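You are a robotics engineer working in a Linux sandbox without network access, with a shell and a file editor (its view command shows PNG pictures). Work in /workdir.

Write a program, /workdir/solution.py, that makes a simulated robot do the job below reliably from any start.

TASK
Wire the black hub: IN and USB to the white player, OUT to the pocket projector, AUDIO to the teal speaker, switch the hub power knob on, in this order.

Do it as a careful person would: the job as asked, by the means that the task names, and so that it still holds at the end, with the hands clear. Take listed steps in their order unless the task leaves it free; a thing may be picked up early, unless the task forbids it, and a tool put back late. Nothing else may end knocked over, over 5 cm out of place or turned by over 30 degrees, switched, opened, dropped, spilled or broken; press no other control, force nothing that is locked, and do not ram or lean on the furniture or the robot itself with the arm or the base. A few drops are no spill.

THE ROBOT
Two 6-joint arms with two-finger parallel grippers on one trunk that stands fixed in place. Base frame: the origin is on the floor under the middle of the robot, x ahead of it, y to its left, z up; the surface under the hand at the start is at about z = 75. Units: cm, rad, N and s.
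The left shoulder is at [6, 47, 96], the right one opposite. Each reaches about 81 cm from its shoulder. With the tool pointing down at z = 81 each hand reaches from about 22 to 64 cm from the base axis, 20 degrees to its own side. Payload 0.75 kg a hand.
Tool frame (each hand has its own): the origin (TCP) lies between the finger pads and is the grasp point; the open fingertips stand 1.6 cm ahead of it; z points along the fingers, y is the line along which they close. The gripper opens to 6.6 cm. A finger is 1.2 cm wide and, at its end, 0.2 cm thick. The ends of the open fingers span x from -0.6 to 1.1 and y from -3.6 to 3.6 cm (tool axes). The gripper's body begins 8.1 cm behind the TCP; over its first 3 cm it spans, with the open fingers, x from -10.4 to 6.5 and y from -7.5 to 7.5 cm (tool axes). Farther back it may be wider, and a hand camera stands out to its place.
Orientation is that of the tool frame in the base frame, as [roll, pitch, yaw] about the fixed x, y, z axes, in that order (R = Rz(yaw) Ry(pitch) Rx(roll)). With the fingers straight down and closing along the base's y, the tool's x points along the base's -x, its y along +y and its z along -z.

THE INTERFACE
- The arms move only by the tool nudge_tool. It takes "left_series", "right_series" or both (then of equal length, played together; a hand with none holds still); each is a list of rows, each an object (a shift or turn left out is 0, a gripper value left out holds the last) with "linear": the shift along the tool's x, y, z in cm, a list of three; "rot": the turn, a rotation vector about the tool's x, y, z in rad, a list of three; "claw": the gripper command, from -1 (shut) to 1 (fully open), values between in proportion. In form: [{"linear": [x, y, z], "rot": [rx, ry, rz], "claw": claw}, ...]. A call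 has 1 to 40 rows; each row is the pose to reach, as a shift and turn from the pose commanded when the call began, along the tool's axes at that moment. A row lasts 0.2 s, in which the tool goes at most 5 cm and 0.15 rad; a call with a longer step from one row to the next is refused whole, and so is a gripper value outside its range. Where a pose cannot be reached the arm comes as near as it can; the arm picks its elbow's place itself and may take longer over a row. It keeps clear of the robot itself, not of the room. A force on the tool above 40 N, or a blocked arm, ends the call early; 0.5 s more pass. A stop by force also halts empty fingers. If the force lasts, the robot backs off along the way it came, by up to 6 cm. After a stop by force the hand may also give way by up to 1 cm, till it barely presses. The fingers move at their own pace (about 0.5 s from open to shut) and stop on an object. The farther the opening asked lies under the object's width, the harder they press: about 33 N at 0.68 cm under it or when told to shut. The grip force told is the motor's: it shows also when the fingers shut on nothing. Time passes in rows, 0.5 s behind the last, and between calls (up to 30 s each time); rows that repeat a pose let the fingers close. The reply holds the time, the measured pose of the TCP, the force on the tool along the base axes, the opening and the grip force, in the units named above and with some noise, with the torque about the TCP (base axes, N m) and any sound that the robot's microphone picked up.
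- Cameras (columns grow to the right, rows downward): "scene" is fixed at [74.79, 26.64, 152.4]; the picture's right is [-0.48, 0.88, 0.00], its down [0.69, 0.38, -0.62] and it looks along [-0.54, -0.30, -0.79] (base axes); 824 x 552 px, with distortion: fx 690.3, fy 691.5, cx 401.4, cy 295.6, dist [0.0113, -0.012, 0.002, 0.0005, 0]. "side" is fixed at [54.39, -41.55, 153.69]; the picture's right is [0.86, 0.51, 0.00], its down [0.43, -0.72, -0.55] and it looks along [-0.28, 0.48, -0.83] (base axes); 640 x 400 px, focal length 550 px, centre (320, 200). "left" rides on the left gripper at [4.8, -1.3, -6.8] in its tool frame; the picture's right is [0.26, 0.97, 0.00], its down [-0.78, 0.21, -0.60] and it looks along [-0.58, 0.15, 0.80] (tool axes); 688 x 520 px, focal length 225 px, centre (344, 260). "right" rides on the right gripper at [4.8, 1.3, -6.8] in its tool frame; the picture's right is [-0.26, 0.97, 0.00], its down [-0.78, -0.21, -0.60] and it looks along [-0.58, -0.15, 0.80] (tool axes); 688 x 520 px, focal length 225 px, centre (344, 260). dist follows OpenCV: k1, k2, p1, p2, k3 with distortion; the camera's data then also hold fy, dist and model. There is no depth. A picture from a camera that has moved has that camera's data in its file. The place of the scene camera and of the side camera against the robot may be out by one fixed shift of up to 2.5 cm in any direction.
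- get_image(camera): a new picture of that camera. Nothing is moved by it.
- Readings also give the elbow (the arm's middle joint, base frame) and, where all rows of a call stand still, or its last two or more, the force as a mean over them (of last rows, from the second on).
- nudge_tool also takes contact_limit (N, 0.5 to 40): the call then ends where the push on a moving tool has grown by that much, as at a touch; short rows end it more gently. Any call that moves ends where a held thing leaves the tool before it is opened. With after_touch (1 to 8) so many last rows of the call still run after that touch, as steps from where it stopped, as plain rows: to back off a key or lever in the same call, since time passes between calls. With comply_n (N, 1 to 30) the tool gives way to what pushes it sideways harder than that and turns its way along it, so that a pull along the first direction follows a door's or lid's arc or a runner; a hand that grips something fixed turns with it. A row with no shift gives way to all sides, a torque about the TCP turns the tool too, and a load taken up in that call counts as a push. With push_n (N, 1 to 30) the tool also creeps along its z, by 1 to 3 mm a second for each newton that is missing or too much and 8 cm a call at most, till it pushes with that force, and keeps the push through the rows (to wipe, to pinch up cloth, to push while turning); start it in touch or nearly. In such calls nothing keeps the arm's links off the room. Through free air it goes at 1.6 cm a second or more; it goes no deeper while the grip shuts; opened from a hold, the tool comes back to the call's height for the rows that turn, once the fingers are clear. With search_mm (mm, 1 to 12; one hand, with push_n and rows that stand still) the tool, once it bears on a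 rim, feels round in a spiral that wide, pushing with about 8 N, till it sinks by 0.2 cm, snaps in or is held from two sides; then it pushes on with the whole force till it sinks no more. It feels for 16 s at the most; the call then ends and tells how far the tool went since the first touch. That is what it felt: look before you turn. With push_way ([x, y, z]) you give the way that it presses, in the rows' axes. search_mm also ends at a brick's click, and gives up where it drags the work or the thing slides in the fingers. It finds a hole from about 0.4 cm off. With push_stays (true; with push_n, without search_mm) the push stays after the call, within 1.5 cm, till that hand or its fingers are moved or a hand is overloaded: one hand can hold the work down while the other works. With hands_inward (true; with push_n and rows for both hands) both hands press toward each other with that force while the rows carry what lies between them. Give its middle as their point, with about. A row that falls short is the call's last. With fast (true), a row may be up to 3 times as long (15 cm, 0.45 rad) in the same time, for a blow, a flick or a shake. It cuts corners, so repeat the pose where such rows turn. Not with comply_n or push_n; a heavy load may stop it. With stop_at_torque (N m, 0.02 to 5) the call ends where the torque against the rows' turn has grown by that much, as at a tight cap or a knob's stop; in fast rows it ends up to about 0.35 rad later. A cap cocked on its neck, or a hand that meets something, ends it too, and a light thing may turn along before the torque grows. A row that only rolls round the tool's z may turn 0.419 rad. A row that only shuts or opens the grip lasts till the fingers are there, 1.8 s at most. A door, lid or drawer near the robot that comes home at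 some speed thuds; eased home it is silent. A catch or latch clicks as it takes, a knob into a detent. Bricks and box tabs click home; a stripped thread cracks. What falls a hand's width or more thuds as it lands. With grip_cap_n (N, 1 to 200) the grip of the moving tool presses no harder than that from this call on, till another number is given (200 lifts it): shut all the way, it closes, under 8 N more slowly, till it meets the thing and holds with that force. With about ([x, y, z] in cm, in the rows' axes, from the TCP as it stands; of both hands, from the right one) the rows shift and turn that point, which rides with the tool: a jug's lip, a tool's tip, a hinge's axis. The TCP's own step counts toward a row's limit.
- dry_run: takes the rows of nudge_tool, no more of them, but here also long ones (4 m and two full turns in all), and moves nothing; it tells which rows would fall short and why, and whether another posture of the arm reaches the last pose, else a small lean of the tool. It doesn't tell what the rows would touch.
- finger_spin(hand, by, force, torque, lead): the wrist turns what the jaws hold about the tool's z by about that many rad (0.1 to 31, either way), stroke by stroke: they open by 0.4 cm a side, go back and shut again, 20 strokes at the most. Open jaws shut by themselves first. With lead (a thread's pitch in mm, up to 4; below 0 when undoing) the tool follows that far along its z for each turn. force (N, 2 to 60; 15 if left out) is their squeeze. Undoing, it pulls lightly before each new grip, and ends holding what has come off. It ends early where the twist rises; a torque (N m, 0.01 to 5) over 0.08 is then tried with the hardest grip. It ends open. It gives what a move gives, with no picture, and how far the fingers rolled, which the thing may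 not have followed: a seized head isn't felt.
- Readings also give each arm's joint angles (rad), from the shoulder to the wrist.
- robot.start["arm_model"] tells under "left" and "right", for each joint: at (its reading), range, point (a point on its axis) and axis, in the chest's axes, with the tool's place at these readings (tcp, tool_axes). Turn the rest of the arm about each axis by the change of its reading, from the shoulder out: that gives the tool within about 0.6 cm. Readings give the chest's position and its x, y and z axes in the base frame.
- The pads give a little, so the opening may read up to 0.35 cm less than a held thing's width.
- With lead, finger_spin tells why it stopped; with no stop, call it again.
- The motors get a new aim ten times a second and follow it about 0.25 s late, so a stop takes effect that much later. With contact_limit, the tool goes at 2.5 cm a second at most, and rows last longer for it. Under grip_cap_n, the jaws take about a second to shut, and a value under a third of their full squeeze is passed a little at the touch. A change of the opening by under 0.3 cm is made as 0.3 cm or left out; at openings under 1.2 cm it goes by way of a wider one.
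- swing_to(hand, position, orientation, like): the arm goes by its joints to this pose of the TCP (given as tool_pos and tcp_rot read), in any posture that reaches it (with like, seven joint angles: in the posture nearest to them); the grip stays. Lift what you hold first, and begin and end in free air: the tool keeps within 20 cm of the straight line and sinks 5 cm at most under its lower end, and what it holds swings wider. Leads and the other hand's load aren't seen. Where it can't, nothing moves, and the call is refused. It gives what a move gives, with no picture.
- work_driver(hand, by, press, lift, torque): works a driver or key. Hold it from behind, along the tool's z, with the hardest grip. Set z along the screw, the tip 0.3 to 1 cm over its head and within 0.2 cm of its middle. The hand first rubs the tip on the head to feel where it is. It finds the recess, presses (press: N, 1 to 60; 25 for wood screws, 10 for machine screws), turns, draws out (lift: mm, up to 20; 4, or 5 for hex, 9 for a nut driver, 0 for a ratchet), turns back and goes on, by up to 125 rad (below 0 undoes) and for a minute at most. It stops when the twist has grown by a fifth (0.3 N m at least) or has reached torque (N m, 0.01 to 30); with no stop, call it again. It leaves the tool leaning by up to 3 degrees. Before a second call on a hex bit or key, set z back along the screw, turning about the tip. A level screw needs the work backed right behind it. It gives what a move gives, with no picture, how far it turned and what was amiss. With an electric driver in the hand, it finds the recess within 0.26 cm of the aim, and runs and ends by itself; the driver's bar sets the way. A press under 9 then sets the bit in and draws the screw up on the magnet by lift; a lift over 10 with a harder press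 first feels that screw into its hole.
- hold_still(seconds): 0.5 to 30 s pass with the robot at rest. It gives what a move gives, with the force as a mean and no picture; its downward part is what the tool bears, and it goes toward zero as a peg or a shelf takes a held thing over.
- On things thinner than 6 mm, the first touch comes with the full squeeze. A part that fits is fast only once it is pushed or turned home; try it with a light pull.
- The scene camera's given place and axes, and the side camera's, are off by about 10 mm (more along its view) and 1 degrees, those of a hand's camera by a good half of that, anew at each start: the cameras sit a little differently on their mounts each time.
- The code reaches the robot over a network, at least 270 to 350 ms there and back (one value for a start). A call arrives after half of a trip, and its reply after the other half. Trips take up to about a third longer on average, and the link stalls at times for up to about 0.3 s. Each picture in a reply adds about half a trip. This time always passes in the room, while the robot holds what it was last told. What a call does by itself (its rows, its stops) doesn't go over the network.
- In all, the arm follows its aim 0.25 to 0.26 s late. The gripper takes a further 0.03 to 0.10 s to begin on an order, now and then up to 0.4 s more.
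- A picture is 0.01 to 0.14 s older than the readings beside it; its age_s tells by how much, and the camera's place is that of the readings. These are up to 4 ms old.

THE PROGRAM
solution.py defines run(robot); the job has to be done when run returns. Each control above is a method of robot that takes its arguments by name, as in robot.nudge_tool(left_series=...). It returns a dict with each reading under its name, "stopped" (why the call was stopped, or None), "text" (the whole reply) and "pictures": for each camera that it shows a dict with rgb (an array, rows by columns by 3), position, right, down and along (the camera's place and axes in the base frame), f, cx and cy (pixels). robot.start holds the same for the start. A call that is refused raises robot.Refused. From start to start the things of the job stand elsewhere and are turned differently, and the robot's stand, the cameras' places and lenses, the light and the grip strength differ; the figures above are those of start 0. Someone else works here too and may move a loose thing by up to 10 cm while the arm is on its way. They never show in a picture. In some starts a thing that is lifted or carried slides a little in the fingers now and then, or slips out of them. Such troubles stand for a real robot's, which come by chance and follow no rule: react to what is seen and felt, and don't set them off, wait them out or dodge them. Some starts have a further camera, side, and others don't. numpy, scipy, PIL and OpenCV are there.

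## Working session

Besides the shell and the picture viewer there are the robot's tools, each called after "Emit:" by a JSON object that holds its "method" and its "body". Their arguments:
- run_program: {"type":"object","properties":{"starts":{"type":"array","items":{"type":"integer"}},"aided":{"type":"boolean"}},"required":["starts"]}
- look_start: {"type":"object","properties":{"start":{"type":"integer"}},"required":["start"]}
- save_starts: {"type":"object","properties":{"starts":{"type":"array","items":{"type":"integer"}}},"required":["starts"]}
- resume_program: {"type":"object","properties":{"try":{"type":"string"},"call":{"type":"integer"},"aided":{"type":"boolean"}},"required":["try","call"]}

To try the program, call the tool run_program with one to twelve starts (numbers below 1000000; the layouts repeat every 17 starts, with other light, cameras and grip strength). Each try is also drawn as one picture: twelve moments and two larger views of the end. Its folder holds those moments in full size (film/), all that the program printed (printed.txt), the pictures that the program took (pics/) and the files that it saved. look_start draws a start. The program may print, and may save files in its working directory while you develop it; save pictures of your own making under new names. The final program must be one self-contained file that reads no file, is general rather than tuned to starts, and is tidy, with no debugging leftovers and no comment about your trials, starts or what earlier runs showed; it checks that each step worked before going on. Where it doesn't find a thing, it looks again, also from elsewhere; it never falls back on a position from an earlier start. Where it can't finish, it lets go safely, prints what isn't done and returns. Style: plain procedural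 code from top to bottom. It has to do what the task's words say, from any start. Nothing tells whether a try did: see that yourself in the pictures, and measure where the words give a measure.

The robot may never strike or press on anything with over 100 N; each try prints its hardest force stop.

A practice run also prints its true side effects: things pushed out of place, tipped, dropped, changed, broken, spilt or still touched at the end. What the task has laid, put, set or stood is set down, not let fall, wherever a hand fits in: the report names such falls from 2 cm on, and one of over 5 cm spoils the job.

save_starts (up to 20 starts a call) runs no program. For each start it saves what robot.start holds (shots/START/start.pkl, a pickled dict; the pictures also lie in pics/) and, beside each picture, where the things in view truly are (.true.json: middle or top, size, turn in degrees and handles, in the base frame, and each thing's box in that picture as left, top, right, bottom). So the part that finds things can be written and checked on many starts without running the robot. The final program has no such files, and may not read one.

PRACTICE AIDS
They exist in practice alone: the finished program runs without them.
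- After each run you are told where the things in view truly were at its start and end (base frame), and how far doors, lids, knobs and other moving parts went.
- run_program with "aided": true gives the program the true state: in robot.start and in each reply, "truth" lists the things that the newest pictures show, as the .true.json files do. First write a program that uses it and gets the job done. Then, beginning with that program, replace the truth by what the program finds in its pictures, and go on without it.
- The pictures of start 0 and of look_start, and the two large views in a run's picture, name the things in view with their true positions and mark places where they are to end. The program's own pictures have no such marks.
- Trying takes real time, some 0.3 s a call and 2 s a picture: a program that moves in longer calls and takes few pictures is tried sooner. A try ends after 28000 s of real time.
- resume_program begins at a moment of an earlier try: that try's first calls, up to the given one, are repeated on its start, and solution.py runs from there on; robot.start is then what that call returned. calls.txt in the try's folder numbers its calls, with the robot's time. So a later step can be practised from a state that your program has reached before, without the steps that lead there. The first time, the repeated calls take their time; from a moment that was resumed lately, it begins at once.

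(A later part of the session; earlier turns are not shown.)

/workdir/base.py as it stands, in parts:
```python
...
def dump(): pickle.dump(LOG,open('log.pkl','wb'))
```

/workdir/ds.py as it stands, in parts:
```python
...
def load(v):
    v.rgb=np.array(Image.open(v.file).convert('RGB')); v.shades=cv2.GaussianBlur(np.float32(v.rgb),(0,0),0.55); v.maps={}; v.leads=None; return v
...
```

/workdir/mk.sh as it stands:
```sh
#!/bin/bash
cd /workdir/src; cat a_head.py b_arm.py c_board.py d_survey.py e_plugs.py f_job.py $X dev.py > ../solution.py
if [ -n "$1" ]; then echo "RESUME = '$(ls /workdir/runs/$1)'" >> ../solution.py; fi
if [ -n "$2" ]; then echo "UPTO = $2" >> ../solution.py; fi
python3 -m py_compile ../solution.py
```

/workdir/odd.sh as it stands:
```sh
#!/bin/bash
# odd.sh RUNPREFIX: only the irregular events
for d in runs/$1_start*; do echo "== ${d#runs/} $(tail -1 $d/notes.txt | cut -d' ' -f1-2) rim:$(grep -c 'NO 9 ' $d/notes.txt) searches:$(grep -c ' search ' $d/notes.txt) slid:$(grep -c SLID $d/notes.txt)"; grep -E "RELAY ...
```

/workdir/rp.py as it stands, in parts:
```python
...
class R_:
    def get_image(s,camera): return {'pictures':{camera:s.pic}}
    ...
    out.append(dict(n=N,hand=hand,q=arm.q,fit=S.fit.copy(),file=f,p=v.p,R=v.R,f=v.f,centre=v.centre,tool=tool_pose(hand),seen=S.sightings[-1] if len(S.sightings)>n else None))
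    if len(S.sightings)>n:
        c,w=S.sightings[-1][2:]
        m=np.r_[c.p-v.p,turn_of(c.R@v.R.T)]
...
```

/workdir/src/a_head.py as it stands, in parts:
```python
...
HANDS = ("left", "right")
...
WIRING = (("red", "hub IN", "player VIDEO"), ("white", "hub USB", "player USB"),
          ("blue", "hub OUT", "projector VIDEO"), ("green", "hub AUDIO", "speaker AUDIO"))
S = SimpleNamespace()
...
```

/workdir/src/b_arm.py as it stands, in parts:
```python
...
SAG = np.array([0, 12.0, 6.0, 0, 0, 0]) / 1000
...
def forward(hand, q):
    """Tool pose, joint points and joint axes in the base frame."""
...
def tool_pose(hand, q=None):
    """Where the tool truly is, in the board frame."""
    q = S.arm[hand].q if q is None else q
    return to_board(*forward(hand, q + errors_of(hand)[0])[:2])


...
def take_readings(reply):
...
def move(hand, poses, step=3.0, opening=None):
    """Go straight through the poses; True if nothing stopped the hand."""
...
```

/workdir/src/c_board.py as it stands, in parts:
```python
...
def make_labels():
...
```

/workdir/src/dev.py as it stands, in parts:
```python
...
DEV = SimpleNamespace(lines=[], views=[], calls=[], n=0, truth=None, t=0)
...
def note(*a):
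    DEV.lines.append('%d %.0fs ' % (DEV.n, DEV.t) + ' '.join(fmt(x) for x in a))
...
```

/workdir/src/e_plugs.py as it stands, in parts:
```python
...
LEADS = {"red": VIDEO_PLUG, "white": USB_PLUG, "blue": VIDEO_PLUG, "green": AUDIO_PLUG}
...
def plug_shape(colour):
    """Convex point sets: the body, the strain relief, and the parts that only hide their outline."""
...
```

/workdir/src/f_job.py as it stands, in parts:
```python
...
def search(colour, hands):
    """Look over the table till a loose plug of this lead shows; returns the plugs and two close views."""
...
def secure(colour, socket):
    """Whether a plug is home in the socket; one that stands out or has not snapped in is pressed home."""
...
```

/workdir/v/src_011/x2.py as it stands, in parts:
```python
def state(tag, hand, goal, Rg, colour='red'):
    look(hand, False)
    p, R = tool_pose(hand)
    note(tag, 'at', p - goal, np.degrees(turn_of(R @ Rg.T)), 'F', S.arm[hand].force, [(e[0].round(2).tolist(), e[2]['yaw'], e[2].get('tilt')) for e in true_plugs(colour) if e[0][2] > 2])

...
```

```bash
cd /workdir; ./odd.sh 037 140; grep -n "TEXT" runs/037_start349/notes.txt | cut -d' ' -f3- | sed -E 's/[-0-9.]+/N/g' | sort | uniq -c | sort -rn | head -20; cat runs/0[0-3]*/notes.txt | grep TEXT | cut -d' ' -f3- | sed -E 's/[-0-9.]+/N/g' | cut -c1-170 | sort | uniq -c | sort -rn | head -30
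```

```text
== 037_start349 583 982s rim:3 searches:10 slid:4
170 273s PLAN white hub USB RELAY left [10 0] 1.50 False ([0.25 31.42 0.93] rpy [-89 0 73] 0.81 RAISED)
181 295s PUTDOWN [-2.01 32.91 2.52] [95.53 -48.75]
204 341s PUTDOWN [-3.49 28.25 2.56] [26.97 48.75]
287 481s RESULT player USB NO 18 [0.74 0.47 0.32 0.22 0.22 0.21 -0.66]
293 489s SHOVE player USB 0.13 
395 668s RESULT projector VIDEO NO 33 [0.76 0.54 0.51 0.49 0.48 0.46 0.4 0.35 0.27 0.27 0.15 0.12]
511 855s RESULT speaker AUDIO NO 27 [1.02 1 0.94 0.88 0.77 0.52 0.49 -0.03 -0.07 -0.92]
517 862s SHOVE speaker AUDIO 0.27 
553 925s SHOVE speaker AUDIO 0.10 
563 941s RESULT speaker AUDIO NO 23 [-0.16 -0.19 -0.22 -0.25 -0.3]
== 037_start351 435 729s rim:0 searches:8 slid:0
380 627s RESULT speaker AUDIO NO 27 [1.23 1.04 1.02 0.93 0.68 0.57 0.54 -0.05 -0.15 -0.36]
386 634s SHOVE speaker AUDIO 0.40 
      8 TEXT heard: snap
   1189 TEXT stops so far: N, the hardest at N N
    556 TEXT heard: snap
      8 TEXT stopped in row N (right hand): the force on the tool passed its limit at N N (the readings are from after the stop); the commanded pose is now the measured one
      7 TEXT stops so far: N
      7 TEXT stopped in row N (left hand): the force on the tool passed its limit at N N (the readings are from after the stop); the commanded pose is now the measured one
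      6 TEXT stopped in row N (left hand): the held thing left the tool; the commanded pose is now the measured one
      3 TEXT stopped in row N (right hand): the held thing left the tool; the commanded pose is now the measured one
      1 TEXT the left tool went since the first touch: [N, N, N]
      1 TEXT stopped in row N (left hand): the arm was blocked; the commanded pose is now the measured one
      1 TEXT stopped in row N (left hand): the arm was blocked (hand on something outside); the commanded pose is now the measured one
      1 TEXT stopped in row N (left hand): it sank and bears again, or is held from two sides; the commanded pose is now the measured one
      1 TEXT right hand out of reach, approached as far as the arm can: row N (row N: the arm can't take that pose from this posture; short by N cm and N rad)
      1 TEXT heard: thud
      1 TEXT heard: pop
```

```bash
cd /workdir && n=$(grep -n "speaker" runs/037_start349/notes.txt | head -1 | cut -d: -f1); tail -n +$n runs/037_start349/notes.txt | grep -vE " off |TEXT" | cut -c1-150 | head -90
```

```text
474 790s PLAN green speaker AUDIO direct right [25 0] 1.50 False ([-16.13 -20.22 1.06] rpy [-2 -1 -95] 0.91 RAISED)
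475 800s END right [-2.49 1.24 -2.71 1.03 -0.78 -0.24] 0
476 800s register 9 6
476 800s near ([-15.87 -20.05 0.97] rpy [-3 0 -95] 1.00 RAISED) moved [0.25 0.17 -0.09] || est-true [0.25 0.24 0.37] yaw 265 tilt 90
476 800s near ([-15.95 -20.41 0.62] rpy [-0 -1 -95] 1.00) moved [0.18 -0.19 0.02] || est-true [0.18 -0.11 0.01] yaw 265 tilt 90
476 800s place 0 1.50 0.10 0
476 800s place 0 2.00 0.09 0
476 800s place 0 1.15 0.10 0
476 800s place 0 2.50 0.09 0
476 800s PLAN green speaker AUDIO direct right [25 0] 1.50 False ([-15.95 -20.41 0.62] rpy [-0 -1 -95] 1.00)
477 803s END right [-1.83 -1.2 -1.15 -2.84 -2.66 0.42] 0
478 803s register 9 0
478 803s near ([-15.95 -20.37 0.63] rpy [-0 -1 -95] 1.00) moved [-0.01 0.03 0.01] || est-true [0.17 -0.08 0.01] yaw 265 tilt 90
479 805s glide 2.20 [-0.09 0.02 -0.09] [0 0 0]
480 806s glide 1.20 [0.05 0.12 0.1] [0.03 -0.01 0.04]
481 808s glide 0.50 [0.03 0.06 0.07] [0 -0.08 -0.03]
482 809s glide 0 [0.04 0.1 0.14] [-0.01 -0.12 -0.07]
483 809s register 10 0
483 809s down ([-15.93 -20.34 0.64] rpy [-0 -1 -94] 1.00) moved [0.03 0.04 0.01] || est-true [0.19 -0.04 0.01] yaw 265 tilt 90
485 811s register 10 0
485 811s gripped 1.05 prior [-0.99 0 2.1] fit [-1 0.14 2.1] [-0.03 -0.11 -0.28] 0.89 || est-true [0.23 -0.05 0] yaw 265 tilt 90
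486 815s END right [-1.16 0.59 8.76 -1.32 -4.48 5.05] 0
487 815s register 8 6
487 815s held [-0 -0 0.03] [-0 -0.9 -0] 0.91 [-0.02 -0 0.05] [-0 -1.3 0] 0.92 
488 820s END right [-4.32 -1.9 0.87 7.26 -0.96 -0.71] 0
489 820s register 7 8
489 820s held [0.01 -0.01 0.06] [0 -1.8 -0.8] 0.84 [0.04 -0.01 0.09] [0 -4.7 -0.4] 0.84 
490 823s END right [-1.4 0.7 1.85 12.56 -5.11 -4.43] 0
491 823s register 9 7
491 823s held [0.02 -0.02 0.09] [0 -2.5 -1] 0.87 [0.09 -0.02 0.1] [0.1 -4.4 -0.7] 0.88 
492 825s glide 2.30 [-0.33 0.09 -0.08] [0 0 0]
493 826s glide 2.05 [-0.02 -0.14 -0.1] [0.13 -0.03 0.03]
494 828s glide 1.85 [0.02 0.05 -0.03] [0.14 0.05 0.09]
495 829s glide 1.70 [-0 0.02 0.03] [0.13 0.02 0.11]
496 830s glide 1.57 [0.05 0.02 -0.06] [0.13 0.01 0.09]
497 831s glide 1.45 [0.03 -0.06 0.01] [0.1 -0 0.13]
498 833s glide 1.32 [-0.07 0.01 0.05] [0.1 0.03 0.12]
499 834s glide 1.20 [-0.07 0.08 0.03] [0.1 0.03 0.09]
500 835s glide 1.07 [-0.14 0.09 -0.05] [0.1 -0.02 0.07]
501 837s glide 0.95 [-0.15 0.04 -0.12] [0.1 -0.07 0.09]
502 838s glide 0.82 [-0.19 0.04 -0.1] [0.1 -0.09 0.17]
503 840s press 3 0.00 [-1 0.02 -0.11] F [-3 0 -2]
504 841s press 6 0.00 [-0.94 0 -0.14] F [-4 1 -3]
505 842s press 9 0.00 [-0.88 -0.03 -0.1] F [-6 2 -4]
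506 844s press 12 0.00 [-0.77 -0.07 -0.06] F [-9 2 -4]
507 845s press 15 0.00 [-0.52 -0.09 -0.01] F [-11 2 -4]
508 847s press 18 0.00 [-0.49 -0.11 0.02] F [-19 0 -7]
509 850s press 21 0.03 [0.03 -0.08 -0.02] F [-15 2 -8]
510 852s press 24 0.00 [0.07 -0.1 -0.02] F [-23 0 -11]
511 855s press 27 0.03 [0.92 -0.08 0.27] F [-23 1 -1]
511 855s RESULT speaker AUDIO NO 27 [1.02 1 0.94 0.88 0.77 0.52 0.49 -0.03 -0.07 -0.92]
513 856s register 9 0
513 856s gap speaker AUDIO [-0.33 0.07 -0.01] [0.01 1.38 0.46] 0.84 || est-true [0.13 0.03 -0.08] yaw 1 tilt 89
515 860s END right [-2.93 -4.03 9.49 6.41 -9.35 -2.28] 0
515 860s MARK green
516 862s END right [-3.21 -4.64 7.17 6.52 -2.64 -3.26] 0
517 862s register 6 20
517 862s gap speaker AUDIO [-0.27 -0.02 -0.01] [0.04 -0.64 0.18] 0.98 || est-true [0.19 -0.05 -0.12] yaw 1 tilt 89
517 862s SHOVE speaker AUDIO 0.27 {'hand': 'right', 'tilt': np.float64(0.4363323129985824), 'lean': np.float64(0.0), 'back': 4.4, 'reversed': False, '
518 865s END right [-3.97 -9.17 5.54 22.06 -3.56 -16.97] 0
519 867s glide 2.20 [-0.23 -0.03 -0.12] [0 0 0]
520 868s glide 1.20 [-0.06 -0.13 0.04] [0.09 0.01 0.05]
521 870s glide 0.50 [-0 0.08 0.06] [0.13 0.09 0.02]
522 871s glide 0 [-0.01 0 0.03] [0.13 0.04 -0.02]
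524 874s press 5 0.00 [-0.24 0.02 -0.02] F [-8 -2 2]
525 875s press 12 0.00 [-0.2 -0 -0.12] F [-19 -4 3]
526 878s press 18 0.03 [0.07 -0.04 -0.21] F [-24 -5 7]
527 880s press 23 0.00 [0.1 -0.07 -0.16] F [-31 -4 1]
527 880s RESULT speaker AUDIO snap 23 [0.23 0.24 0.2 -0.07 -0.1]
530 884s END right [-1.72 -7.42 4.34 11.79 -3.08 -11.48] 0
531 886s END right [-7.86 -3.41 5.41 9.57 -5.36 -14.62] 0
532 888s END right [-6.63 -2.85 11.37 10.64 -7.92 -11.43] 0
533 888s register 6 19
533 888s gap speaker AUDIO [-0.1 -0.01 -0] [0.02 -0.33 -0.93] 0.99 || est-true [0.16 -0.01 0.09] yaw -1 tilt 92
533 888s MARK green
534 891s END right [0.06 -12.9 34.99 -1.43 -16.3 -0.79] 0
535 891s register 6 18
535 891s gap hub AUDIO [-0.01 0 -0] [0.02 -0.71 0.91] 0.99 || est-true [0.25 -0.02 -0.02] yaw 1 tilt 90
535 891s MARK red
536 893s END right [4.85 2.65 2.81 2.09 -1.64 -5.95] 0
537 893s register 6 16
537 893s gap hub IN [-0.02 0.02 0.01] [0.03 1.18 -1.64] 0.77 || est-true [0.23 -0.03 0.05] yaw -1 tilt 90
537 893s MARK red
538 898s END right [-19.69 -25.47 12.14 11.2 0.46 -20.26] 0
539 901s END left [4.22 -5.03 15.33 9.76 -10.25 -0.47] 0
540 901s register 6 16
540 901s gap player VIDEO [-0.03 0.02 0] [0.07 0.79 2.31] 1.00 || est-true [0.22 0.05 0.03] yaw 2 tilt 90
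540 901s MARK white
541 904s END left [4.28 5.51 -3.35 3.2 2.73 -0.43] 0
542 904s register 6 23
```

```bash
cd /workdir && cat > solution.py <<'E'
def run(robot):
    s = robot.start
    print("\n".join(l for l in s["text"].split("\n") if not l.startswith(("left", "chest"))), s.get("stopped"))
    r = robot.hold_still(seconds=1)
    print("\n".join(l for l in r["text"].split("\n") if not l.startswith(("left", "chest"))), r.get("stopped"))
    import cv2
    for c in ("right", "scene"):
        cv2.imwrite(c + "_now.png", robot.get_image(camera=c)["pictures"][c]["rgb"][..., ::-1])
E
```

```text
(no output)
```

Emit:
{"method": "resume_program", "body": {"try": "035_start349", "call": 430}}

```text
start 349: the program ran to its end; ended at 727 s after 3 calls; force stops 0; side effects: pc green lead a is still touched; pc green lead is still touched; picture: runs/038_start349/film.png
truly, at the start (base frame, cm): red video lead middle [38.3, 11.4, 75.4]; red video plug middle [42.0, 23.9, 75.6], turned -7.0 degrees; red video plug middle [37.8, 24.4, 75.6], turned -7.0 degrees; white power lead middle [43.5, 24.1, 77.8]; white power plug middle [41.3, 36.6, 75.5], turned 31.0 degrees; white power plug middle [37.7, 34.4, 75.5], turned 31.0 degrees; blue video lead middle [39.8, -2.3, 75.4]; blue video plug middle [40.8, -15.3, 75.6], turned 176.0 degrees; blue video plug middle [36.7, -14.9, 75.6], turned 174.0 degrees; green audio lead middle [29.6, 2.1, 75.3]; green audio plug middle [30.9, -11.1, 75.6], turned 177.0 degrees; green audio plug middle [26.7, -10.8, 75.6], turned 177.0 degrees; hub power knob middle [52.0, 9.0, 82.0], turned to 0.0 degrees (shut 0.0, open 90.0); video lead plug middle [62.0, -2.0, 75.5], turned 0.0 degrees
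truly, at the end (base frame, cm): red video lead middle [35.3, 15.6, 77.5]; red video plug middle [45.0, 25.3, 79.6], turned -88.0 degrees; red video plug middle [45.0, 11.6, 79.6], turned -91.0 degrees; white power lead middle [35.5, 21.2, 77.7]; white power plug middle [45.0, 30.7, 79.6], turned -90.0 degrees; white power plug middle [45.0, 16.5, 79.6], turned -90.0 degrees; blue video lead middle [35.9, 2.6, 77.8]; blue video plug middle [45.0, -8.5, 79.6], turned -91.0 degrees; blue video plug middle [45.0, 6.5, 79.6], turned -89.0 degrees; green audio lead middle [35.5, -9.9, 77.4]; green audio plug middle [44.9, -21.4, 79.5], turned -92.0 degrees; green audio plug middle [45.3, 1.5, 79.6], turned -89.0 degrees; hub power knob middle [52.0, 9.0, 82.0], turned to 0.0 degrees (shut 0.0, open 90.0); video lead plug middle [62.0, -2.0, 75.5], turned 0.0 degrees; purple swab tube middle [32.5, 62.5, 78.7], turned -90.0 degrees; blue spray bottle middle [29.5, 68.0, 79.1], turned -90.0 degrees
truly, parts that move: hub power knob turns from 0 (shut) to 90 (open) degrees: 0 at the start, 0 to 0 on the way, 0 at the end
time_s: 724.0
right_tool_pos: [41.52, -22.09, 81.13]
right_tcp_rot: [3.023, 0.393, 2.934]
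right_force: [-8.1, -2.4, 6.1]
right_mean force: [-9.04, -2.78, 6.58]
right_ft_torque: [0.0, 0.04, 0.07]
right_opening: 0.27
right_grasp_force: 33.1
right_joint angles: [0.719, 0.375, 0.0, 2.03, -0.553, 0.457, 1.367]
right_elbow: [18.49, -36.11, 121.71]
right joints allow a turn about the tool's z of: [1.571, -4.363] None
time_s: 725.9
right_tool_pos: [41.52, -22.09, 81.13]
right_tcp_rot: [3.021, 0.391, 2.931]
right_force: [-9.2, -2.9, 3.7]
right_mean force: [-8.1, -2.72, 3.03]
right_ft_torque: [0.06, 0.03, 0.06]
right_opening: 0.27
right_grasp_force: 32.7
right_joint angles: [0.719, 0.375, 0.0, 2.03, -0.55, 0.459, 1.367]
right_elbow: [18.49, -36.11, 121.71] None
```

```bash
cd /workdir && python3 - <<'E'
s=open('rp.py').read()
s=s.replace("    if len(S.sightings)>n:\n        c,w","    if os.environ.get('AT')==str(N): pickle.dump({k:v for k,v in vars(S).items() if k not in ('robot','reply','labels','shapes')},open(run+'/state.pkl','wb'))\n    if len(S.sightings)>n:\n        c,w")
open('rp.py','w').write(s)
E
AT=467 python3 rp.py 035_start349 right 0 | awk 'NR<=2 || NR%10==0' | cut -c1-170
cat > src/x10.py <<'E'

def run(robot):
    vars(S).update(pickle.load(open('/workdir/runs/035_start349/state.pkl','rb')))
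    S.robot=robot; S.labels=make_labels(); S.shapes={c:plug_shape(c) for c in LEADS}; S.working='right'
    S.done=[s for _,*ss in WIRING for s in ss][:7]; S.home={'speaker AUDIO':False}; S.shoves=0
    take_readings(robot.hold_still(seconds=0.5))
    for h in HANDS: S.arm[h].command=forward(h,S.arm[h].q+SAG)[:2]
    S.arm['right'].unsure=5
    for d in (1,-1,1,-1,1):
        p,R=tool_pose('right'); move('right',[(p+d*(Z-X),R)])
    try: print(secure('green','speaker AUDIO'))
    except Miss as m: print(m)
    for n,kw,r in DEV.calls:
        if n=='nudge_tool': note('R',r['time_s'],len(kw['right_series']),kw['right_series'][-1]['linear'],r['right_tool_pos'],r['right_force'],r['right_opening'],r['stopped'])
E
X=x10.py ./mk.sh
```

```text
3 r off [-0.38  0.23 -0.12] [-7.46 -4.49  4.95] chi 0 | offs [ 0.23  0.12  0.14 -7.47  2.23 -2.72] shift [-0.01  0.   -0.04]
6 r off [-0.19  0.04  0.1 ] [ 0.02 -0.13  0.04] chi 1 | offs [ 0.17  0.65 -0.18 -7.42  1.57 -3.6 ] shift [-0.   -0.05 -0.13]
27 r off [0.04 0.02 0.07] [ 0.03 -0.1  -0.14] chi 10 | offs [ 0.16  0.59  0.11 -7.08  1.62 -3.62] shift [ 0.38  0.2  -0.53]
344 r off [ 0.05 -0.09 -0.02] [-0.02 -0.17  0.01] chi 16 | offs [ 1.62  0.51  0.   -7.25  1.72 -3.39] shift [ 0.25  0.21 -0.64]
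417 r off [-0.03  0.   -0.02] [ 0.   -0.05 -0.15] chi 4 | offs [ 1.61  0.55  0.05 -7.29  1.72 -3.34] shift [ 0.25  0.2  -0.64]
494 r off [-0.08  0.1   0.01] [ 0.06  0.02 -0.11] chi 11 | offs [ 1.59  0.68 -0.02 -7.29  1.69 -3.38] shift [ 0.26  0.2  -0.62]
567 r off [-0.06  0.11  0.  ] [ 0.05  0.02 -0.12] chi 11 | offs [ 1.57  0.71 -0.03 -7.28  1.66 -3.4 ] shift [ 0.27  0.2  -0.6 ]
639 r off [ 0.07 -0.   -0.04] [-0.19 -0.15  0.02] chi 8 | offs [ 1.56  0.74 -0.04 -7.28  1.64 -3.41] shift [ 0.28  0.2  -0.58]
```

Emit:
{"method": "resume_program", "body": {"try": "035_start349", "call": 419, "aided": true}}

```text
start 349: the program ran to its end; ended at 780 s after 48 calls; force stops 2, the hardest at 40 N; side effects: none; picture: runs/039_start349/film.png
truly, at the start (base frame, cm): red video lead middle [38.3, 11.4, 75.4]; red video plug middle [42.0, 23.9, 75.6], turned -7.0 degrees; red video plug middle [37.8, 24.4, 75.6], turned -7.0 degrees; white power lead middle [43.5, 24.1, 77.8]; white power plug middle [41.3, 36.6, 75.5], turned 31.0 degrees; white power plug middle [37.7, 34.4, 75.5], turned 31.0 degrees; blue video lead middle [39.8, -2.3, 75.4]; blue video plug middle [40.8, -15.3, 75.6], turned 176.0 degrees; blue video plug middle [36.7, -14.9, 75.6], turned 174.0 degrees; green audio lead middle [29.6, 2.1, 75.3]; green audio plug middle [30.9, -11.1, 75.6], turned 177.0 degrees; green audio plug middle [26.7, -10.8, 75.6], turned 177.0 degrees; hub power knob middle [52.0, 9.0, 82.0], turned to 0.0 degrees (shut 0.0, open 90.0); video lead plug middle [62.0, -2.0, 75.5], turned 0.0 degrees
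truly, at the end (base frame, cm): red video lead middle [35.3, 15.6, 77.5]; red video plug middle [45.0, 25.3, 79.6], turned -88.0 degrees; red video plug middle [45.0, 11.6, 79.6], turned -91.0 degrees; white power lead middle [35.5, 21.2, 77.7]; white power plug middle [45.0, 30.7, 79.6], turned -90.0 degrees; white power plug middle [45.0, 16.5, 79.6], turned -90.0 degrees; blue video lead middle [35.9, 2.6, 77.8]; blue video plug middle [45.0, -8.5, 79.6], turned -91.0 degrees; blue video plug middle [45.0, 6.5, 79.6], turned -89.0 degrees; green audio lead middle [35.5, -9.8, 77.5]; green audio plug middle [45.0, -21.5, 79.5], turned -91.0 degrees; green audio plug middle [45.3, 1.5, 79.6], turned -89.0 degrees; hub power knob middle [52.0, 9.0, 82.0], turned to 0.0 degrees (shut 0.0, open 90.0); video lead plug middle [62.0, -2.0, 75.5], turned 0.0 degrees; purple swab tube middle [32.5, 62.5, 78.7], turned -90.0 degrees; blue spray bottle middle [29.5, 68.0, 79.1], turned -90.0 degrees
truly, parts that move: hub power knob turns from 0 (shut) to 90 (open) degrees: 0 at the start, 0 to 0 on the way, 0 at the end
the plug does not snap into speaker AUDIO
cpu 1
```

```bash
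cd /workdir; grep -vE " off |register| R " runs/039_start349/notes.txt | cut -c1-170; grep " R " runs/039_start349/notes.txt | cut -d' ' -f4- | sed -n 8,28p
```

```text
2 706s END right [-1.43 -2.4 -13.58 2.76 6.42 -10.01] 5
2 706s unsure 5 [-1.43 -2.4 -13.58 2.76 6.42 -10.01]
3 707s END right [-6.78 -1.65 1.59 7.61 1.03 -12.32] 4
3 707s unsure 4 [-6.78 -1.65 1.59 7.61 1.03 -12.32]
4 708s END right [5.27 -0 -1.82 -5.93 -1.64 10.35] 3
4 708s unsure 3 [5.27 -0 -1.82 -5.93 -1.64 10.35]
5 710s END right [0.14 -6.3 15.02 0.73 -10.04 -0.7] 2
5 710s unsure 2 [0.14 -6.3 15.02 0.73 -10.04 -0.7]
6 711s END right [3.44 -2.9 0.07 -1.93 4.05 4.76] 1
6 711s unsure 1 [3.44 -2.9 0.07 -1.93 4.05 4.76]
7 712s END right [0.8 0.85 2.53 -0.08 -0.64 2.8] 0
8 712s gap speaker AUDIO [-0.55 -0.01 -0.01] [0.02 -0.94 -1.16] 1.00 || est-true [0.11 -0.11 0.07] yaw -1 tilt 92
8 712s SHOVE speaker AUDIO 0.55 {'hand': 'right', 'tilt': np.float64(0.4363323129985824), 'lean': np.float64(0.0), 'back': 4.4, 'reversed': False, 'opening': np.float64(2
9 716s END right [0.02 -2.66 -1.37 -3.05 1.74 4.03] 0
10 717s glide 2.20 [0.06 -0.06 0.09] [0 0 0]
11 719s glide 1.20 [0.14 -0.03 -0.09] [-0.03 0.02 -0.03]
12 720s glide 0.50 [0.09 0.05 0.02] [-0.11 0.04 0.02]
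13 721s glide 0 [-0.05 0.09 0.07] [-0.16 0.01 0.01]
15 724s press 5 0.00 [-0.49 0.06 0.19] F [-12 -5 7]
16 726s press 12 0.00 [-0.45 0.02 0.21] F [-19 -4 5]
17 729s press 18 0.03 [-0.24 0.02 0.24] F [-26 -5 14]
18 730s press 23 0.00 [-0.18 -0.01 0.26] F [-32 -4 5]
19 732s STOPPED stopped in row 4 (right hand): the force on the tool passed its limit at 40 N (the readings are from after the stop); the commanded pose is now the measur
19 732s TEXT stops so far: 1, the hardest at 40 N
19 732s TEXT stopped in row 4 (right hand): the force on the tool passed its limit at 40 N (the readings are from after the stop); the commanded pose is now the measured 
19 732s press 27 0.03 [-0.25 0.12 0.33] F [-4 -3 10]
19 732s RESULT speaker AUDIO NO 27 [0.5 0.49 0.45 0.24 0.18 0.25]
20 733s TEXT stops so far: 1, the hardest at 40 N
21 735s TEXT stops so far: 1, the hardest at 40 N
21 735s END right [-2.15 -19.36 8.43 -10.73 -10.55 11.76] 5
21 735s unsure 5 [-2.15 -19.36 8.43 -10.73 -10.55 11.76]
22 737s TEXT stops so far: 1, the hardest at 40 N
22 737s END right [-3.61 0.5 3.84 7.07 -5.61 -11.7] 4
22 737s unsure 4 [-3.61 0.5 3.84 7.07 -5.61 -11.7]
23 737s gap speaker AUDIO [-0.54 0.01 -0.01] [-0.02 -0.98 -1.18] 1.00 || est-true [0.22 0.01 0.07] yaw -1 tilt 92
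23 737s SHOVE speaker AUDIO 0.54 {'hand': 'right', 'tilt': np.float64(0.4363323129985824), 'lean': np.float64(0.0), 'back': 4.4, 'reversed': False, 'opening': np.float64(
24 741s TEXT stops so far: 1, the hardest at 40 N
24 741s END right [-1.05 0.66 -3.54 14.19 4.53 -16] 3
24 741s unsure 3 [-1.05 0.66 -3.54 14.19 4.53 -16]
25 742s TEXT stops so far: 1, the hardest at 40 N
25 742s glide 2.20 [0.03 0.01 0.01] [0 0 0]
26 743s TEXT stops so far: 1, the hardest at 40 N
26 743s glide 1.20 [0.12 0.11 -0.05] [-0.01 -0 -0]
27 745s TEXT stops so far: 1, the hardest at 40 N
27 745s glide 0.50 [-0.01 0.07 0.09] [-0.08 -0.07 0.03]
28 746s TEXT stops so far: 1, the hardest at 40 N
28 746s glide 0 [0.04 0.01 -0.01] [-0.08 -0.11 -0.03]
29 747s TEXT stops so far: 1, the hardest at 40 N
30 749s TEXT stops so far: 1, the hardest at 40 N
30 749s press 5 0.00 [-0.46 -0 0.01] F [-8 -2 0]
31 750s TEXT stops so far: 1, the hardest at 40 N
31 750s press 12 0.00 [-0.41 0.03 0.05] F [-16 -2 1]
32 753s STOPPED stopped in row 9 (right hand): the held thing left the tool; the commanded pose is now the measured one
32 753s TEXT stops so far: 1, the hardest at 40 N
32 753s TEXT stopped in row 9 (right hand): the held thing left the tool; the commanded pose is now the measured one
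32 753s press 18 0.03 [2.85 -1.94 1.16] F [2 1 1]
32 753s RESULT speaker AUDIO NO 18 [0.48 0.46 0.41 -2.85]
33 754s TEXT stops so far: 1, the hardest at 40 N
34 756s TEXT stops so far: 1, the hardest at 40 N
34 756s END right [4.45 -13.21 2.76 -11.34 -4.62 13.01] 5
34 756s unsure 5 [4.45 -13.21 2.76 -11.34 -4.62 13.01]
35 758s TEXT stops so far: 1, the hardest at 40 N
35 758s END right [-0.19 -0.87 2.04 2.48 -0.98 -2.18] 4
35 758s unsure 4 [-0.19 -0.87 2.04 2.48 -0.98 -2.18]
36 758s gap speaker AUDIO [-0.5 -0.01 -0.01] [0.01 -0.84 -0.57] 0.99 || est-true [0.16 -0.02 0.07] yaw -1 tilt 92
36 758s SHOVE speaker AUDIO 0.50 {'hand': 'right', 'tilt': np.float64(0.4363323129985824), 'lean': np.float64(0.0), 'back': 4.4, 'reversed': False, 'opening': np.float64(
37 761s TEXT stops so far: 1, the hardest at 40 N
37 761s END right [-5.76 -3.73 1.79 5.42 -0.3 -8.58] 3
37 761s unsure 3 [-5.76 -3.73 1.79 5.42 -0.3 -8.58]
38 763s TEXT stops so far: 1, the hardest at 40 N
38 763s glide 2.20 [-0.09 -0.11 -0.05] [0 0 0]
39 764s TEXT stops so far: 1, the hardest at 40 N
39 764s glide 1.20 [0.08 -0.01 0.09] [0.04 0.04 0.02]
40 766s TEXT stops so far: 1, the hardest at 40 N
40 766s glide 0.50 [0.23 0.14 0.04] [-0.01 0.05 -0.03]
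41 767s TEXT stops so far: 1, the hardest at 40 N
41 767s glide 0 [0.07 0.15 0.12] [-0.15 -0.04 -0.06]
42 768s TEXT stops so far: 1, the hardest at 40 N
43 770s TEXT stops so far: 1, the hardest at 40 N
43 770s press 5 0.00 [-0.36 0.13 0.09] F [-9 -2 4]
44 772s TEXT stops so far: 1, the hardest at 40 N
44 772s press 12 0.00 [-0.33 0.08 0.08] F [-18 -3 5]
45 775s TEXT stops so far: 1, the hardest at 40 N
45 775s press 18 0.03 [0.25 0.02 0.47] F [-21 -4 7]
46 776s STOPPED stopped in row 3 (right hand): the force on the tool passed its limit at 40 N (the readings are from after the stop); the commanded pose is now the measur
46 776s TEXT stops so far: 2, the hardest at 40 N
46 776s TEXT stopped in row 3 (right hand): the force on the tool passed its limit at 40 N (the readings are from after the stop); the commanded pose is now the measured 
46 776s press 23 0.00 [0.24 0.14 0.52] F [-35 -8 13]
46 776s RESULT speaker AUDIO NO 23 [0.39 0.36 0.33 -0.25 -0.24]
47 778s TEXT stops so far: 2, the hardest at 40 N
48 780s TEXT stops so far: 2, the hardest at 40 N
48 780s END right [-4.74 -14.42 3.07 -6.41 -9.31 6.77] 5
48 780s unsure 5 [-4.74 -14.42 3.07 -6.41 -9.31 6.77]
717.30 3 [-0.04 -0.14 1.32] [40.33 -22.19 82.86] [-2.5 -1.6 1.4] 2.21 None
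718.90 3 [-0.07 -0.03 1.01] [40.86 -22.21 81.78] [-2.5 -1.7 1.4] 2.21 None
720.10 2 [-0.01 -0.02 0.61] [41.12 -22.15 81.27] [-1.3 -1.7 1.5] 2.21 None
721.40 2 [-0 -0.06 0.49] [41.2 -22.13 80.86] [-2 -0.7 1.7] 2.21 None
722.70 1 [-0 0 0] [41.29 -22.16 80.97] [-7.9 -4.2 8.8] 0.24 None
724.20 3 [-1 -0.45 0.06] [41.3 -22.18 80.97] [-12.3 -5.9 7.7] 0.24 None
725.60 3 [-1.35 -0.43 -0.01] [41.35 -22.2 81] [-20.2 -4.2 4.8] 0.24 None
728.80 11 [-1.19 -0.38 0.01] [41.57 -22.21 81.04] [-25.3 -4.3 12.5] 0.24 None
730.40 3 [-1.17 -0.3 0.08] [41.62 -22.24 81.05] [-32.2 -4 6.6] 0.24 None
732.00 11 [-0.83 -0.27 0.02] [41.55 -22.1 81.12] [-4 -2.6 9.9] 0.24 stopped in row 4 (right hand): the force on the tool passed its limit at 40 N (the readings are from after the stop); the commanded pose is now the measured one
733.30 1 [0 -0 -0] [41.59 -22.12 81.14] [1.1 0.4 0.3] 2.24 None
735.20 5 [-0.76 0.67 -4.94] [40.55 -21.95 85.52] [2.2 2.3 -2.2] 2.24 None
737.30 6 [-6.3 0.55 -1.17] [45.5 -22.74 89.65] [-2.7 -1.5 0] 1.94 None
740.60 8 [6.82 0.75 4.36] [39.64 -22.04 83.93] [-3.1 -0.7 0.3] 2.24 None
742.10 3 [-0.06 -0.16 1.33] [40.29 -22.13 82.77] [-1.9 -0.6 1.5] 2.24 None
743.40 2 [-0.1 -0.05 0.99] [40.85 -22.07 81.82] [-3.2 -1.2 1.6] 2.24 None
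744.70 2 [-0.03 -0.1 0.63] [41.03 -22.13 81.34] [-1.7 -1 1.2] 2.24 None
746.00 2 [-0.05 -0.07 0.55] [41.31 -22.23 80.79] [-2.5 -1.4 1.2] 2.24 None
747.20 1 [0 -0 -0] [41.34 -22.22 80.8] [-3.3 -1.8 1.1] 0.54 None
748.80 3 [-0.97 -0.4 0] [41.36 -22.23 80.81] [-8.8 -1.3 0.4] 0.54 None
750.30 3 [-1.36 -0.43 -0.01] [41.41 -22.19 80.86] [-16.5 -0.7 0.1] 0.54 None
```

```bash
cd /workdir && for d in runs/031_start* runs/034_start* runs/037_start*; do echo "${d#runs/} $(grep -E 'RESULT' $d/notes.txt | sed -E 's/.*RESULT ([a-z]+) ([A-Z]+) (snap|NO) ([0-9]+).*/\1\2:\3\4/; s/snap//; s/NO/x/; s/hub/h/; s/player/pl/; s/projector/pr/; s/speaker/sp/; s/VIDEO/V/; s/AUDIO/A/; s/USB/U/' | tr '\n' ' ')"; done; sed -n '/^def press/,/^def gap_in/p' src/f_job.py
```

```text
031_start255 hIN:21 plV:24 hU:24 plU:21 hOUT:21 prV:21 hA:24 spA:x27 spA:23 hOUT:x23 
031_start257 hIN:21 plV:21 hU:18 plU:x24 plU:x9 plU:x9 plU:x24 plU:21 hOUT:21 prV:21 hA:21 spA:24 
031_start258 hIN:18 plV:18 hU:21 plU:18 hOUT:18 prV:18 hA:21 spA:21 plV:x23 plV:x30 
031_start259 hIN:18 plV:24 hU:21 plU:24 hOUT:21 prV:24 hA:x9 hA:21 spA:x9 spA:21 
031_start260 hIN:18 plV:21 hU:21 plU:21 hOUT:24 prV:21 hA:21 spA:27 
031_start263 hIN:x12 hIN:x12 hIN:24 plV:21 hU:21 plU:21 hOUT:21 prV:18 hA:21 spA:24 
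031_start264 hIN:21 plV:21 hU:24 plU:x24 plU:x6 plU:x6 plU:x6 plU:x6 plU:x6 plU:x9 plU:x6 plU:18 hOUT:21 prV:18 hA:21 spA:x24 spA:x23 
031_start269 hIN:21 plV:21 hU:18 plU:21 hOUT:21 prV:24 hA:24 spA:24 
031_start270 hIN:24 plV:24 hU:24 plU:24 hOUT:18 prV:x9 prV:x12 prV:x12 prV:x9 prV:x12 prV:21 hA:24 spA:24 
031_start277 hIN:21 plV:24 hU:21 plU:21 hOUT:x9 hOUT:24 prV:21 hA:27 spA:x30 spA:27 
031_start280 hIN:21 plV:21 hU:21 plU:21 hOUT:18 prV:21 hA:21 spA:24 
031_start287 hIN:21 plV:21 hU:21 plU:21 hOUT:18 prV:21 hA:x9 hA:24 spA:27 spA:x23 
034_start291 hIN:x9 hIN:x9 hIN:18 plV:21 hU:21 plU:21 hOUT:24 prV:21 hA:18 spA:x9 spA:24 
034_start292 hIN:18 plV:18 hU:x9 hU:21 plU:21 hOUT:24 prV:21 hA:21 spA:24 
034_start293 hIN:x9 hIN:21 plV:21 hU:24 plU:21 hOUT:21 prV:x9 prV:x9 prV:24 hA:x9 hA:21 spA:x9 spA:x9 spA:24 
034_start294 hIN:21 plV:24 hU:21 plU:21 hOUT:x9 hOUT:21 prV:24 hA:24 spA:24 
034_start297 hIN:24 plV:24 hU:21 plU:24 hOUT:24 prV:21 hA:24 spA:x9 spA:21 
034_start298 hIN:15 plV:24 hU:21 plU:18 hOUT:18 prV:21 hA:21 spA:x24 spA:27 
034_start303 hIN:x9 hIN:21 plV:21 hU:18 plU:21 hOUT:21 prV:15 hA:x9 hA:24 spA:27 
034_start304 hIN:18 plV:21 hU:21 plU:21 hOUT:21 prV:x9 prV:x9 prV:x15 prV:x9 prV:x12 prV:24 hA:x9 hA:18 spA:27 spA:x23 
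034_start307 hIN:21 plV:21 hU:24 plU:21 hOUT:21 prV:24 hA:21 spA:24 
034_start312 hIN:21 plV:21 hU:x9 hU:21 plU:21 hOUT:21 prV:24 hA:30 spA:27 
034_start316 hIN:x12 hIN:21 plV:21 hU:27 plU:21 hOUT:x12 hOUT:18 prV:24 hA:21 spA:24 
034_start321 hIN:21 plV:18 hU:21 plU:21 hOUT:21 prV:18 hA:21 spA:24 spA:x23 spA:x23 
037_start349 hIN:21 plV:x9 plV:x9 plV:x9 plV:18 hU:21 plU:x18 plU:18 hOUT:21 prV:x33 prV:24 hA:15 spA:x27 spA:23 spA:x23 
037_start351 hIN:21 plV:21 hU:18 plU:18 hOUT:21 prV:24 hA:21 spA:x27 spA:23 
def press(hand, p, R, correction, point, force, rock):
    """Lean on the plug with this force, rocking it about its nose; returns how far it is from home."""
    shift = correction + (tool_pose(hand)[0][0] - p[0]) * X
    tilts = [turn(rock * axis) for axis in ((Z, -Z, Y, -Y) if rock else ()) for _ in range(2)] + [np.eye(3)] * 3
    send(hand, [creeping_aim(hand, point + tilt @ (p - point) + shift, tilt @ R, X, force, point) for tilt in tilts])
    error = tool_pose(hand)[0] - p
    note('press', force, rock, error, 'F', S.arm[hand].force.round())
    return -error[0]


def push(hand, p, R, correction, socket, forces, rim, beyond):
    """Press ever harder, once more after the snap, unless the plug stays on the rim or slides; returns the gap."""
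    gaps = [p[0] - tool_pose(hand)[0][0]]
    for force in forces:
        last = S.snapped
        jammed = force > 15 and gaps[-2] - gaps[-1] < 0.06 and not (last or S.home[socket])
        gaps.append(press(hand, p, R, correction, socket_at(socket), force, 0.03 * jammed))
        on_the_rim = len(gaps) > 3 and gaps[-1] > rim and gaps[-3] - gaps[-1] < 0.07
        if last or on_the_rim or gaps[-1] < -beyond or S.reply["stopped"]:
            break
    note('RESULT', socket, 'snap' if S.snapped else 'NO', force, np.array(gaps))
    if not S.reply["stopped"]:
        here = tool_pose(hand)[0] + correction
        send(hand, [creeping_aim(hand, here, R, X, share * force, socket_at(socket)) for share in (0.6, 0.3, 0)])
    S.home[socket] |= S.snapped
    return gaps[-1]


def gap_in(view, colour, socket):
```

```bash
cd /workdir && cat > t34.py <<'E'
import glob,re,sys,pickle,numpy as np,collections
np.set_printoptions(precision=2,suppress=True,linewidth=200)
T=collections.defaultdict(list)
for d in sum([sorted(glob.glob('runs/%s_start*'%a)) for a in sys.argv[1:]],[]):
    calls=pickle.load(open(d+'/dev.pkl','rb'))['calls']
    rows=[];shove=False
    for l in open(d+'/notes.txt'):
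        w=l.split()
        if len(w)<3: continue
        if w[2]=='SHOVE': shove=True
        if w[2]=='press':
            e=[float(x) for x in re.search(r'\[(.*?)\]',l).group(1).split()]
            n,kw,r=calls[int(w[0])-1]; h='left' if 'left_series' in kw else 'right'
            rows.append((float(w[3]),e,r.get(h+'_mean force',r[h+'_force']),r[h+'_ft_torque'],r[h+'_opening']))
        if w[2]=='RESULT':
            for f,e,F,M,o in rows:
                if len(rows)>3: T[(shove,w[3]+' '+w[4],f)].append(np.r_[e,F,M,o])
            rows=[];shove=False
for k in sorted(T):
    if k[2] in (3,12,18,5,23) and ('AUDIO' in k[1] or k[2]==18):
        a=np.array(T[k]); print(k,len(a),a.mean(0),'sd',a.std(0)[:6])
E
python3 t34.py 031 034 037
```

```text
(False, 'hub AUDIO', 3.0) 26 [-1.02  0.05 -0.04 -3.92 -0.16  2.35 -0.04  0.03 -0.04  1.05] sd [0.12 0.04 0.1  1.68 1.96 1.  ]
(False, 'hub AUDIO', 12.0) 26 [ -0.5   -0.01  -0.01 -12.68  -0.77  -1.78   0.04   0.17   0.09   1.05] sd [0.13 0.04 0.08 2.16 2.4  1.27]
(False, 'hub AUDIO', 18.0) 25 [ -0.11   0.     0.   -18.94  -2.54  -2.44   0.01   0.24   0.03   1.05] sd [0.21 0.05 0.06 3.04 3.28 1.91]
(False, 'hub IN', 18.0) 25 [ -0.1    0.03  -0.04 -19.29   1.36  -2.9   -0.02   0.27   0.     1.88] sd [0.17 0.07 0.06 3.68 4.14 2.06]
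(False, 'hub OUT', 18.0) 26 [ -0.05   0.01   0.   -18.75  -2.06  -2.21   0.01   0.23  -0.01   1.88] sd [0.17 0.05 0.06 2.97 3.43 2.54]
(False, 'hub USB', 18.0) 26 [ -0.1    0.06  -0.04 -18.17   0.56  -3.03  -0.02   0.25  -0.02   1.58] sd [0.19 0.07 0.04 2.65 2.11 2.6 ]
(False, 'player USB', 18.0) 29 [  0.     0.08  -0.02 -18.87   0.47  -2.54  -0.03   0.26  -0.01   1.58] sd [0.18 0.07 0.1  2.99 1.35 2.93]
(False, 'player VIDEO', 18.0) 26 [ -0.09   0.07  -0.01 -18.93   0.71  -3.92  -0.01   0.3   -0.03   1.88] sd [0.14 0.06 0.08 3.69 1.81 3.45]
(False, 'projector VIDEO', 18.0) 26 [ -0.14  -0.01  -0.04 -18.45   0.06  -2.6    0.05   0.27   0.02   1.88] sd [0.18 0.07 0.07 3.41 2.13 3.22]
(False, 'speaker AUDIO', 3.0) 26 [-1.07  0.05 -0.04 -5.01  0.22  0.86 -0.03  0.11 -0.05  1.06] sd [0.15 0.03 0.05 2.27 0.98 2.54]
(False, 'speaker AUDIO', 12.0) 26 [ -0.66   0.     0.08 -11.21   0.58  -3.64   0.06   0.19   0.06   1.06] sd [0.12 0.04 0.08 1.82 1.05 1.6 ]
(False, 'speaker AUDIO', 18.0) 26 [ -0.39   0.01   0.1  -19.37   0.01  -3.88   0.09   0.22   0.05   1.06] sd [0.2  0.05 0.07 3.47 1.05 2.68]
(True, 'hub OUT', 18.0) 1 [  0.03   0.1   -0.16 -21.58  -5.84   0.62  -0.02   0.27  -0.13   0.57] sd [0. 0. 0. 0. 0. 0.]
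(True, 'player VIDEO', 18.0) 2 [  0.2    0.02   0.01 -24.23   4.67   1.89   0.04   0.31  -0.03   0.22] sd [0.04 0.   0.03 0.49 0.17 0.14]
(True, 'speaker AUDIO', 5.0) 11 [-0.15  0.03 -0.04 -8.4  -1.59  1.25  0.05  0.02  0.03  0.6 ] sd [0.18 0.03 0.05 1.59 0.68 0.64]
(True, 'speaker AUDIO', 12.0) 11 [ -0.1    0.02  -0.04 -16.    -1.33   0.7    0.07   0.18   0.01   0.6 ] sd [0.17 0.04 0.06 1.9  0.98 0.84]
(True, 'speaker AUDIO', 18.0) 11 [  0.03   0.01  -0.04 -21.48  -1.71   0.67   0.06   0.23   0.02   0.61] sd [0.12 0.06 0.09 2.82 1.23 2.51]
(True, 'speaker AUDIO', 23.0) 11 [  0.09   0.01  -0.01 -28.49  -2.1   -0.78   0.1    0.32   0.03   0.61] sd [0.09 0.08 0.1  2.66 1.31 2.46]
```

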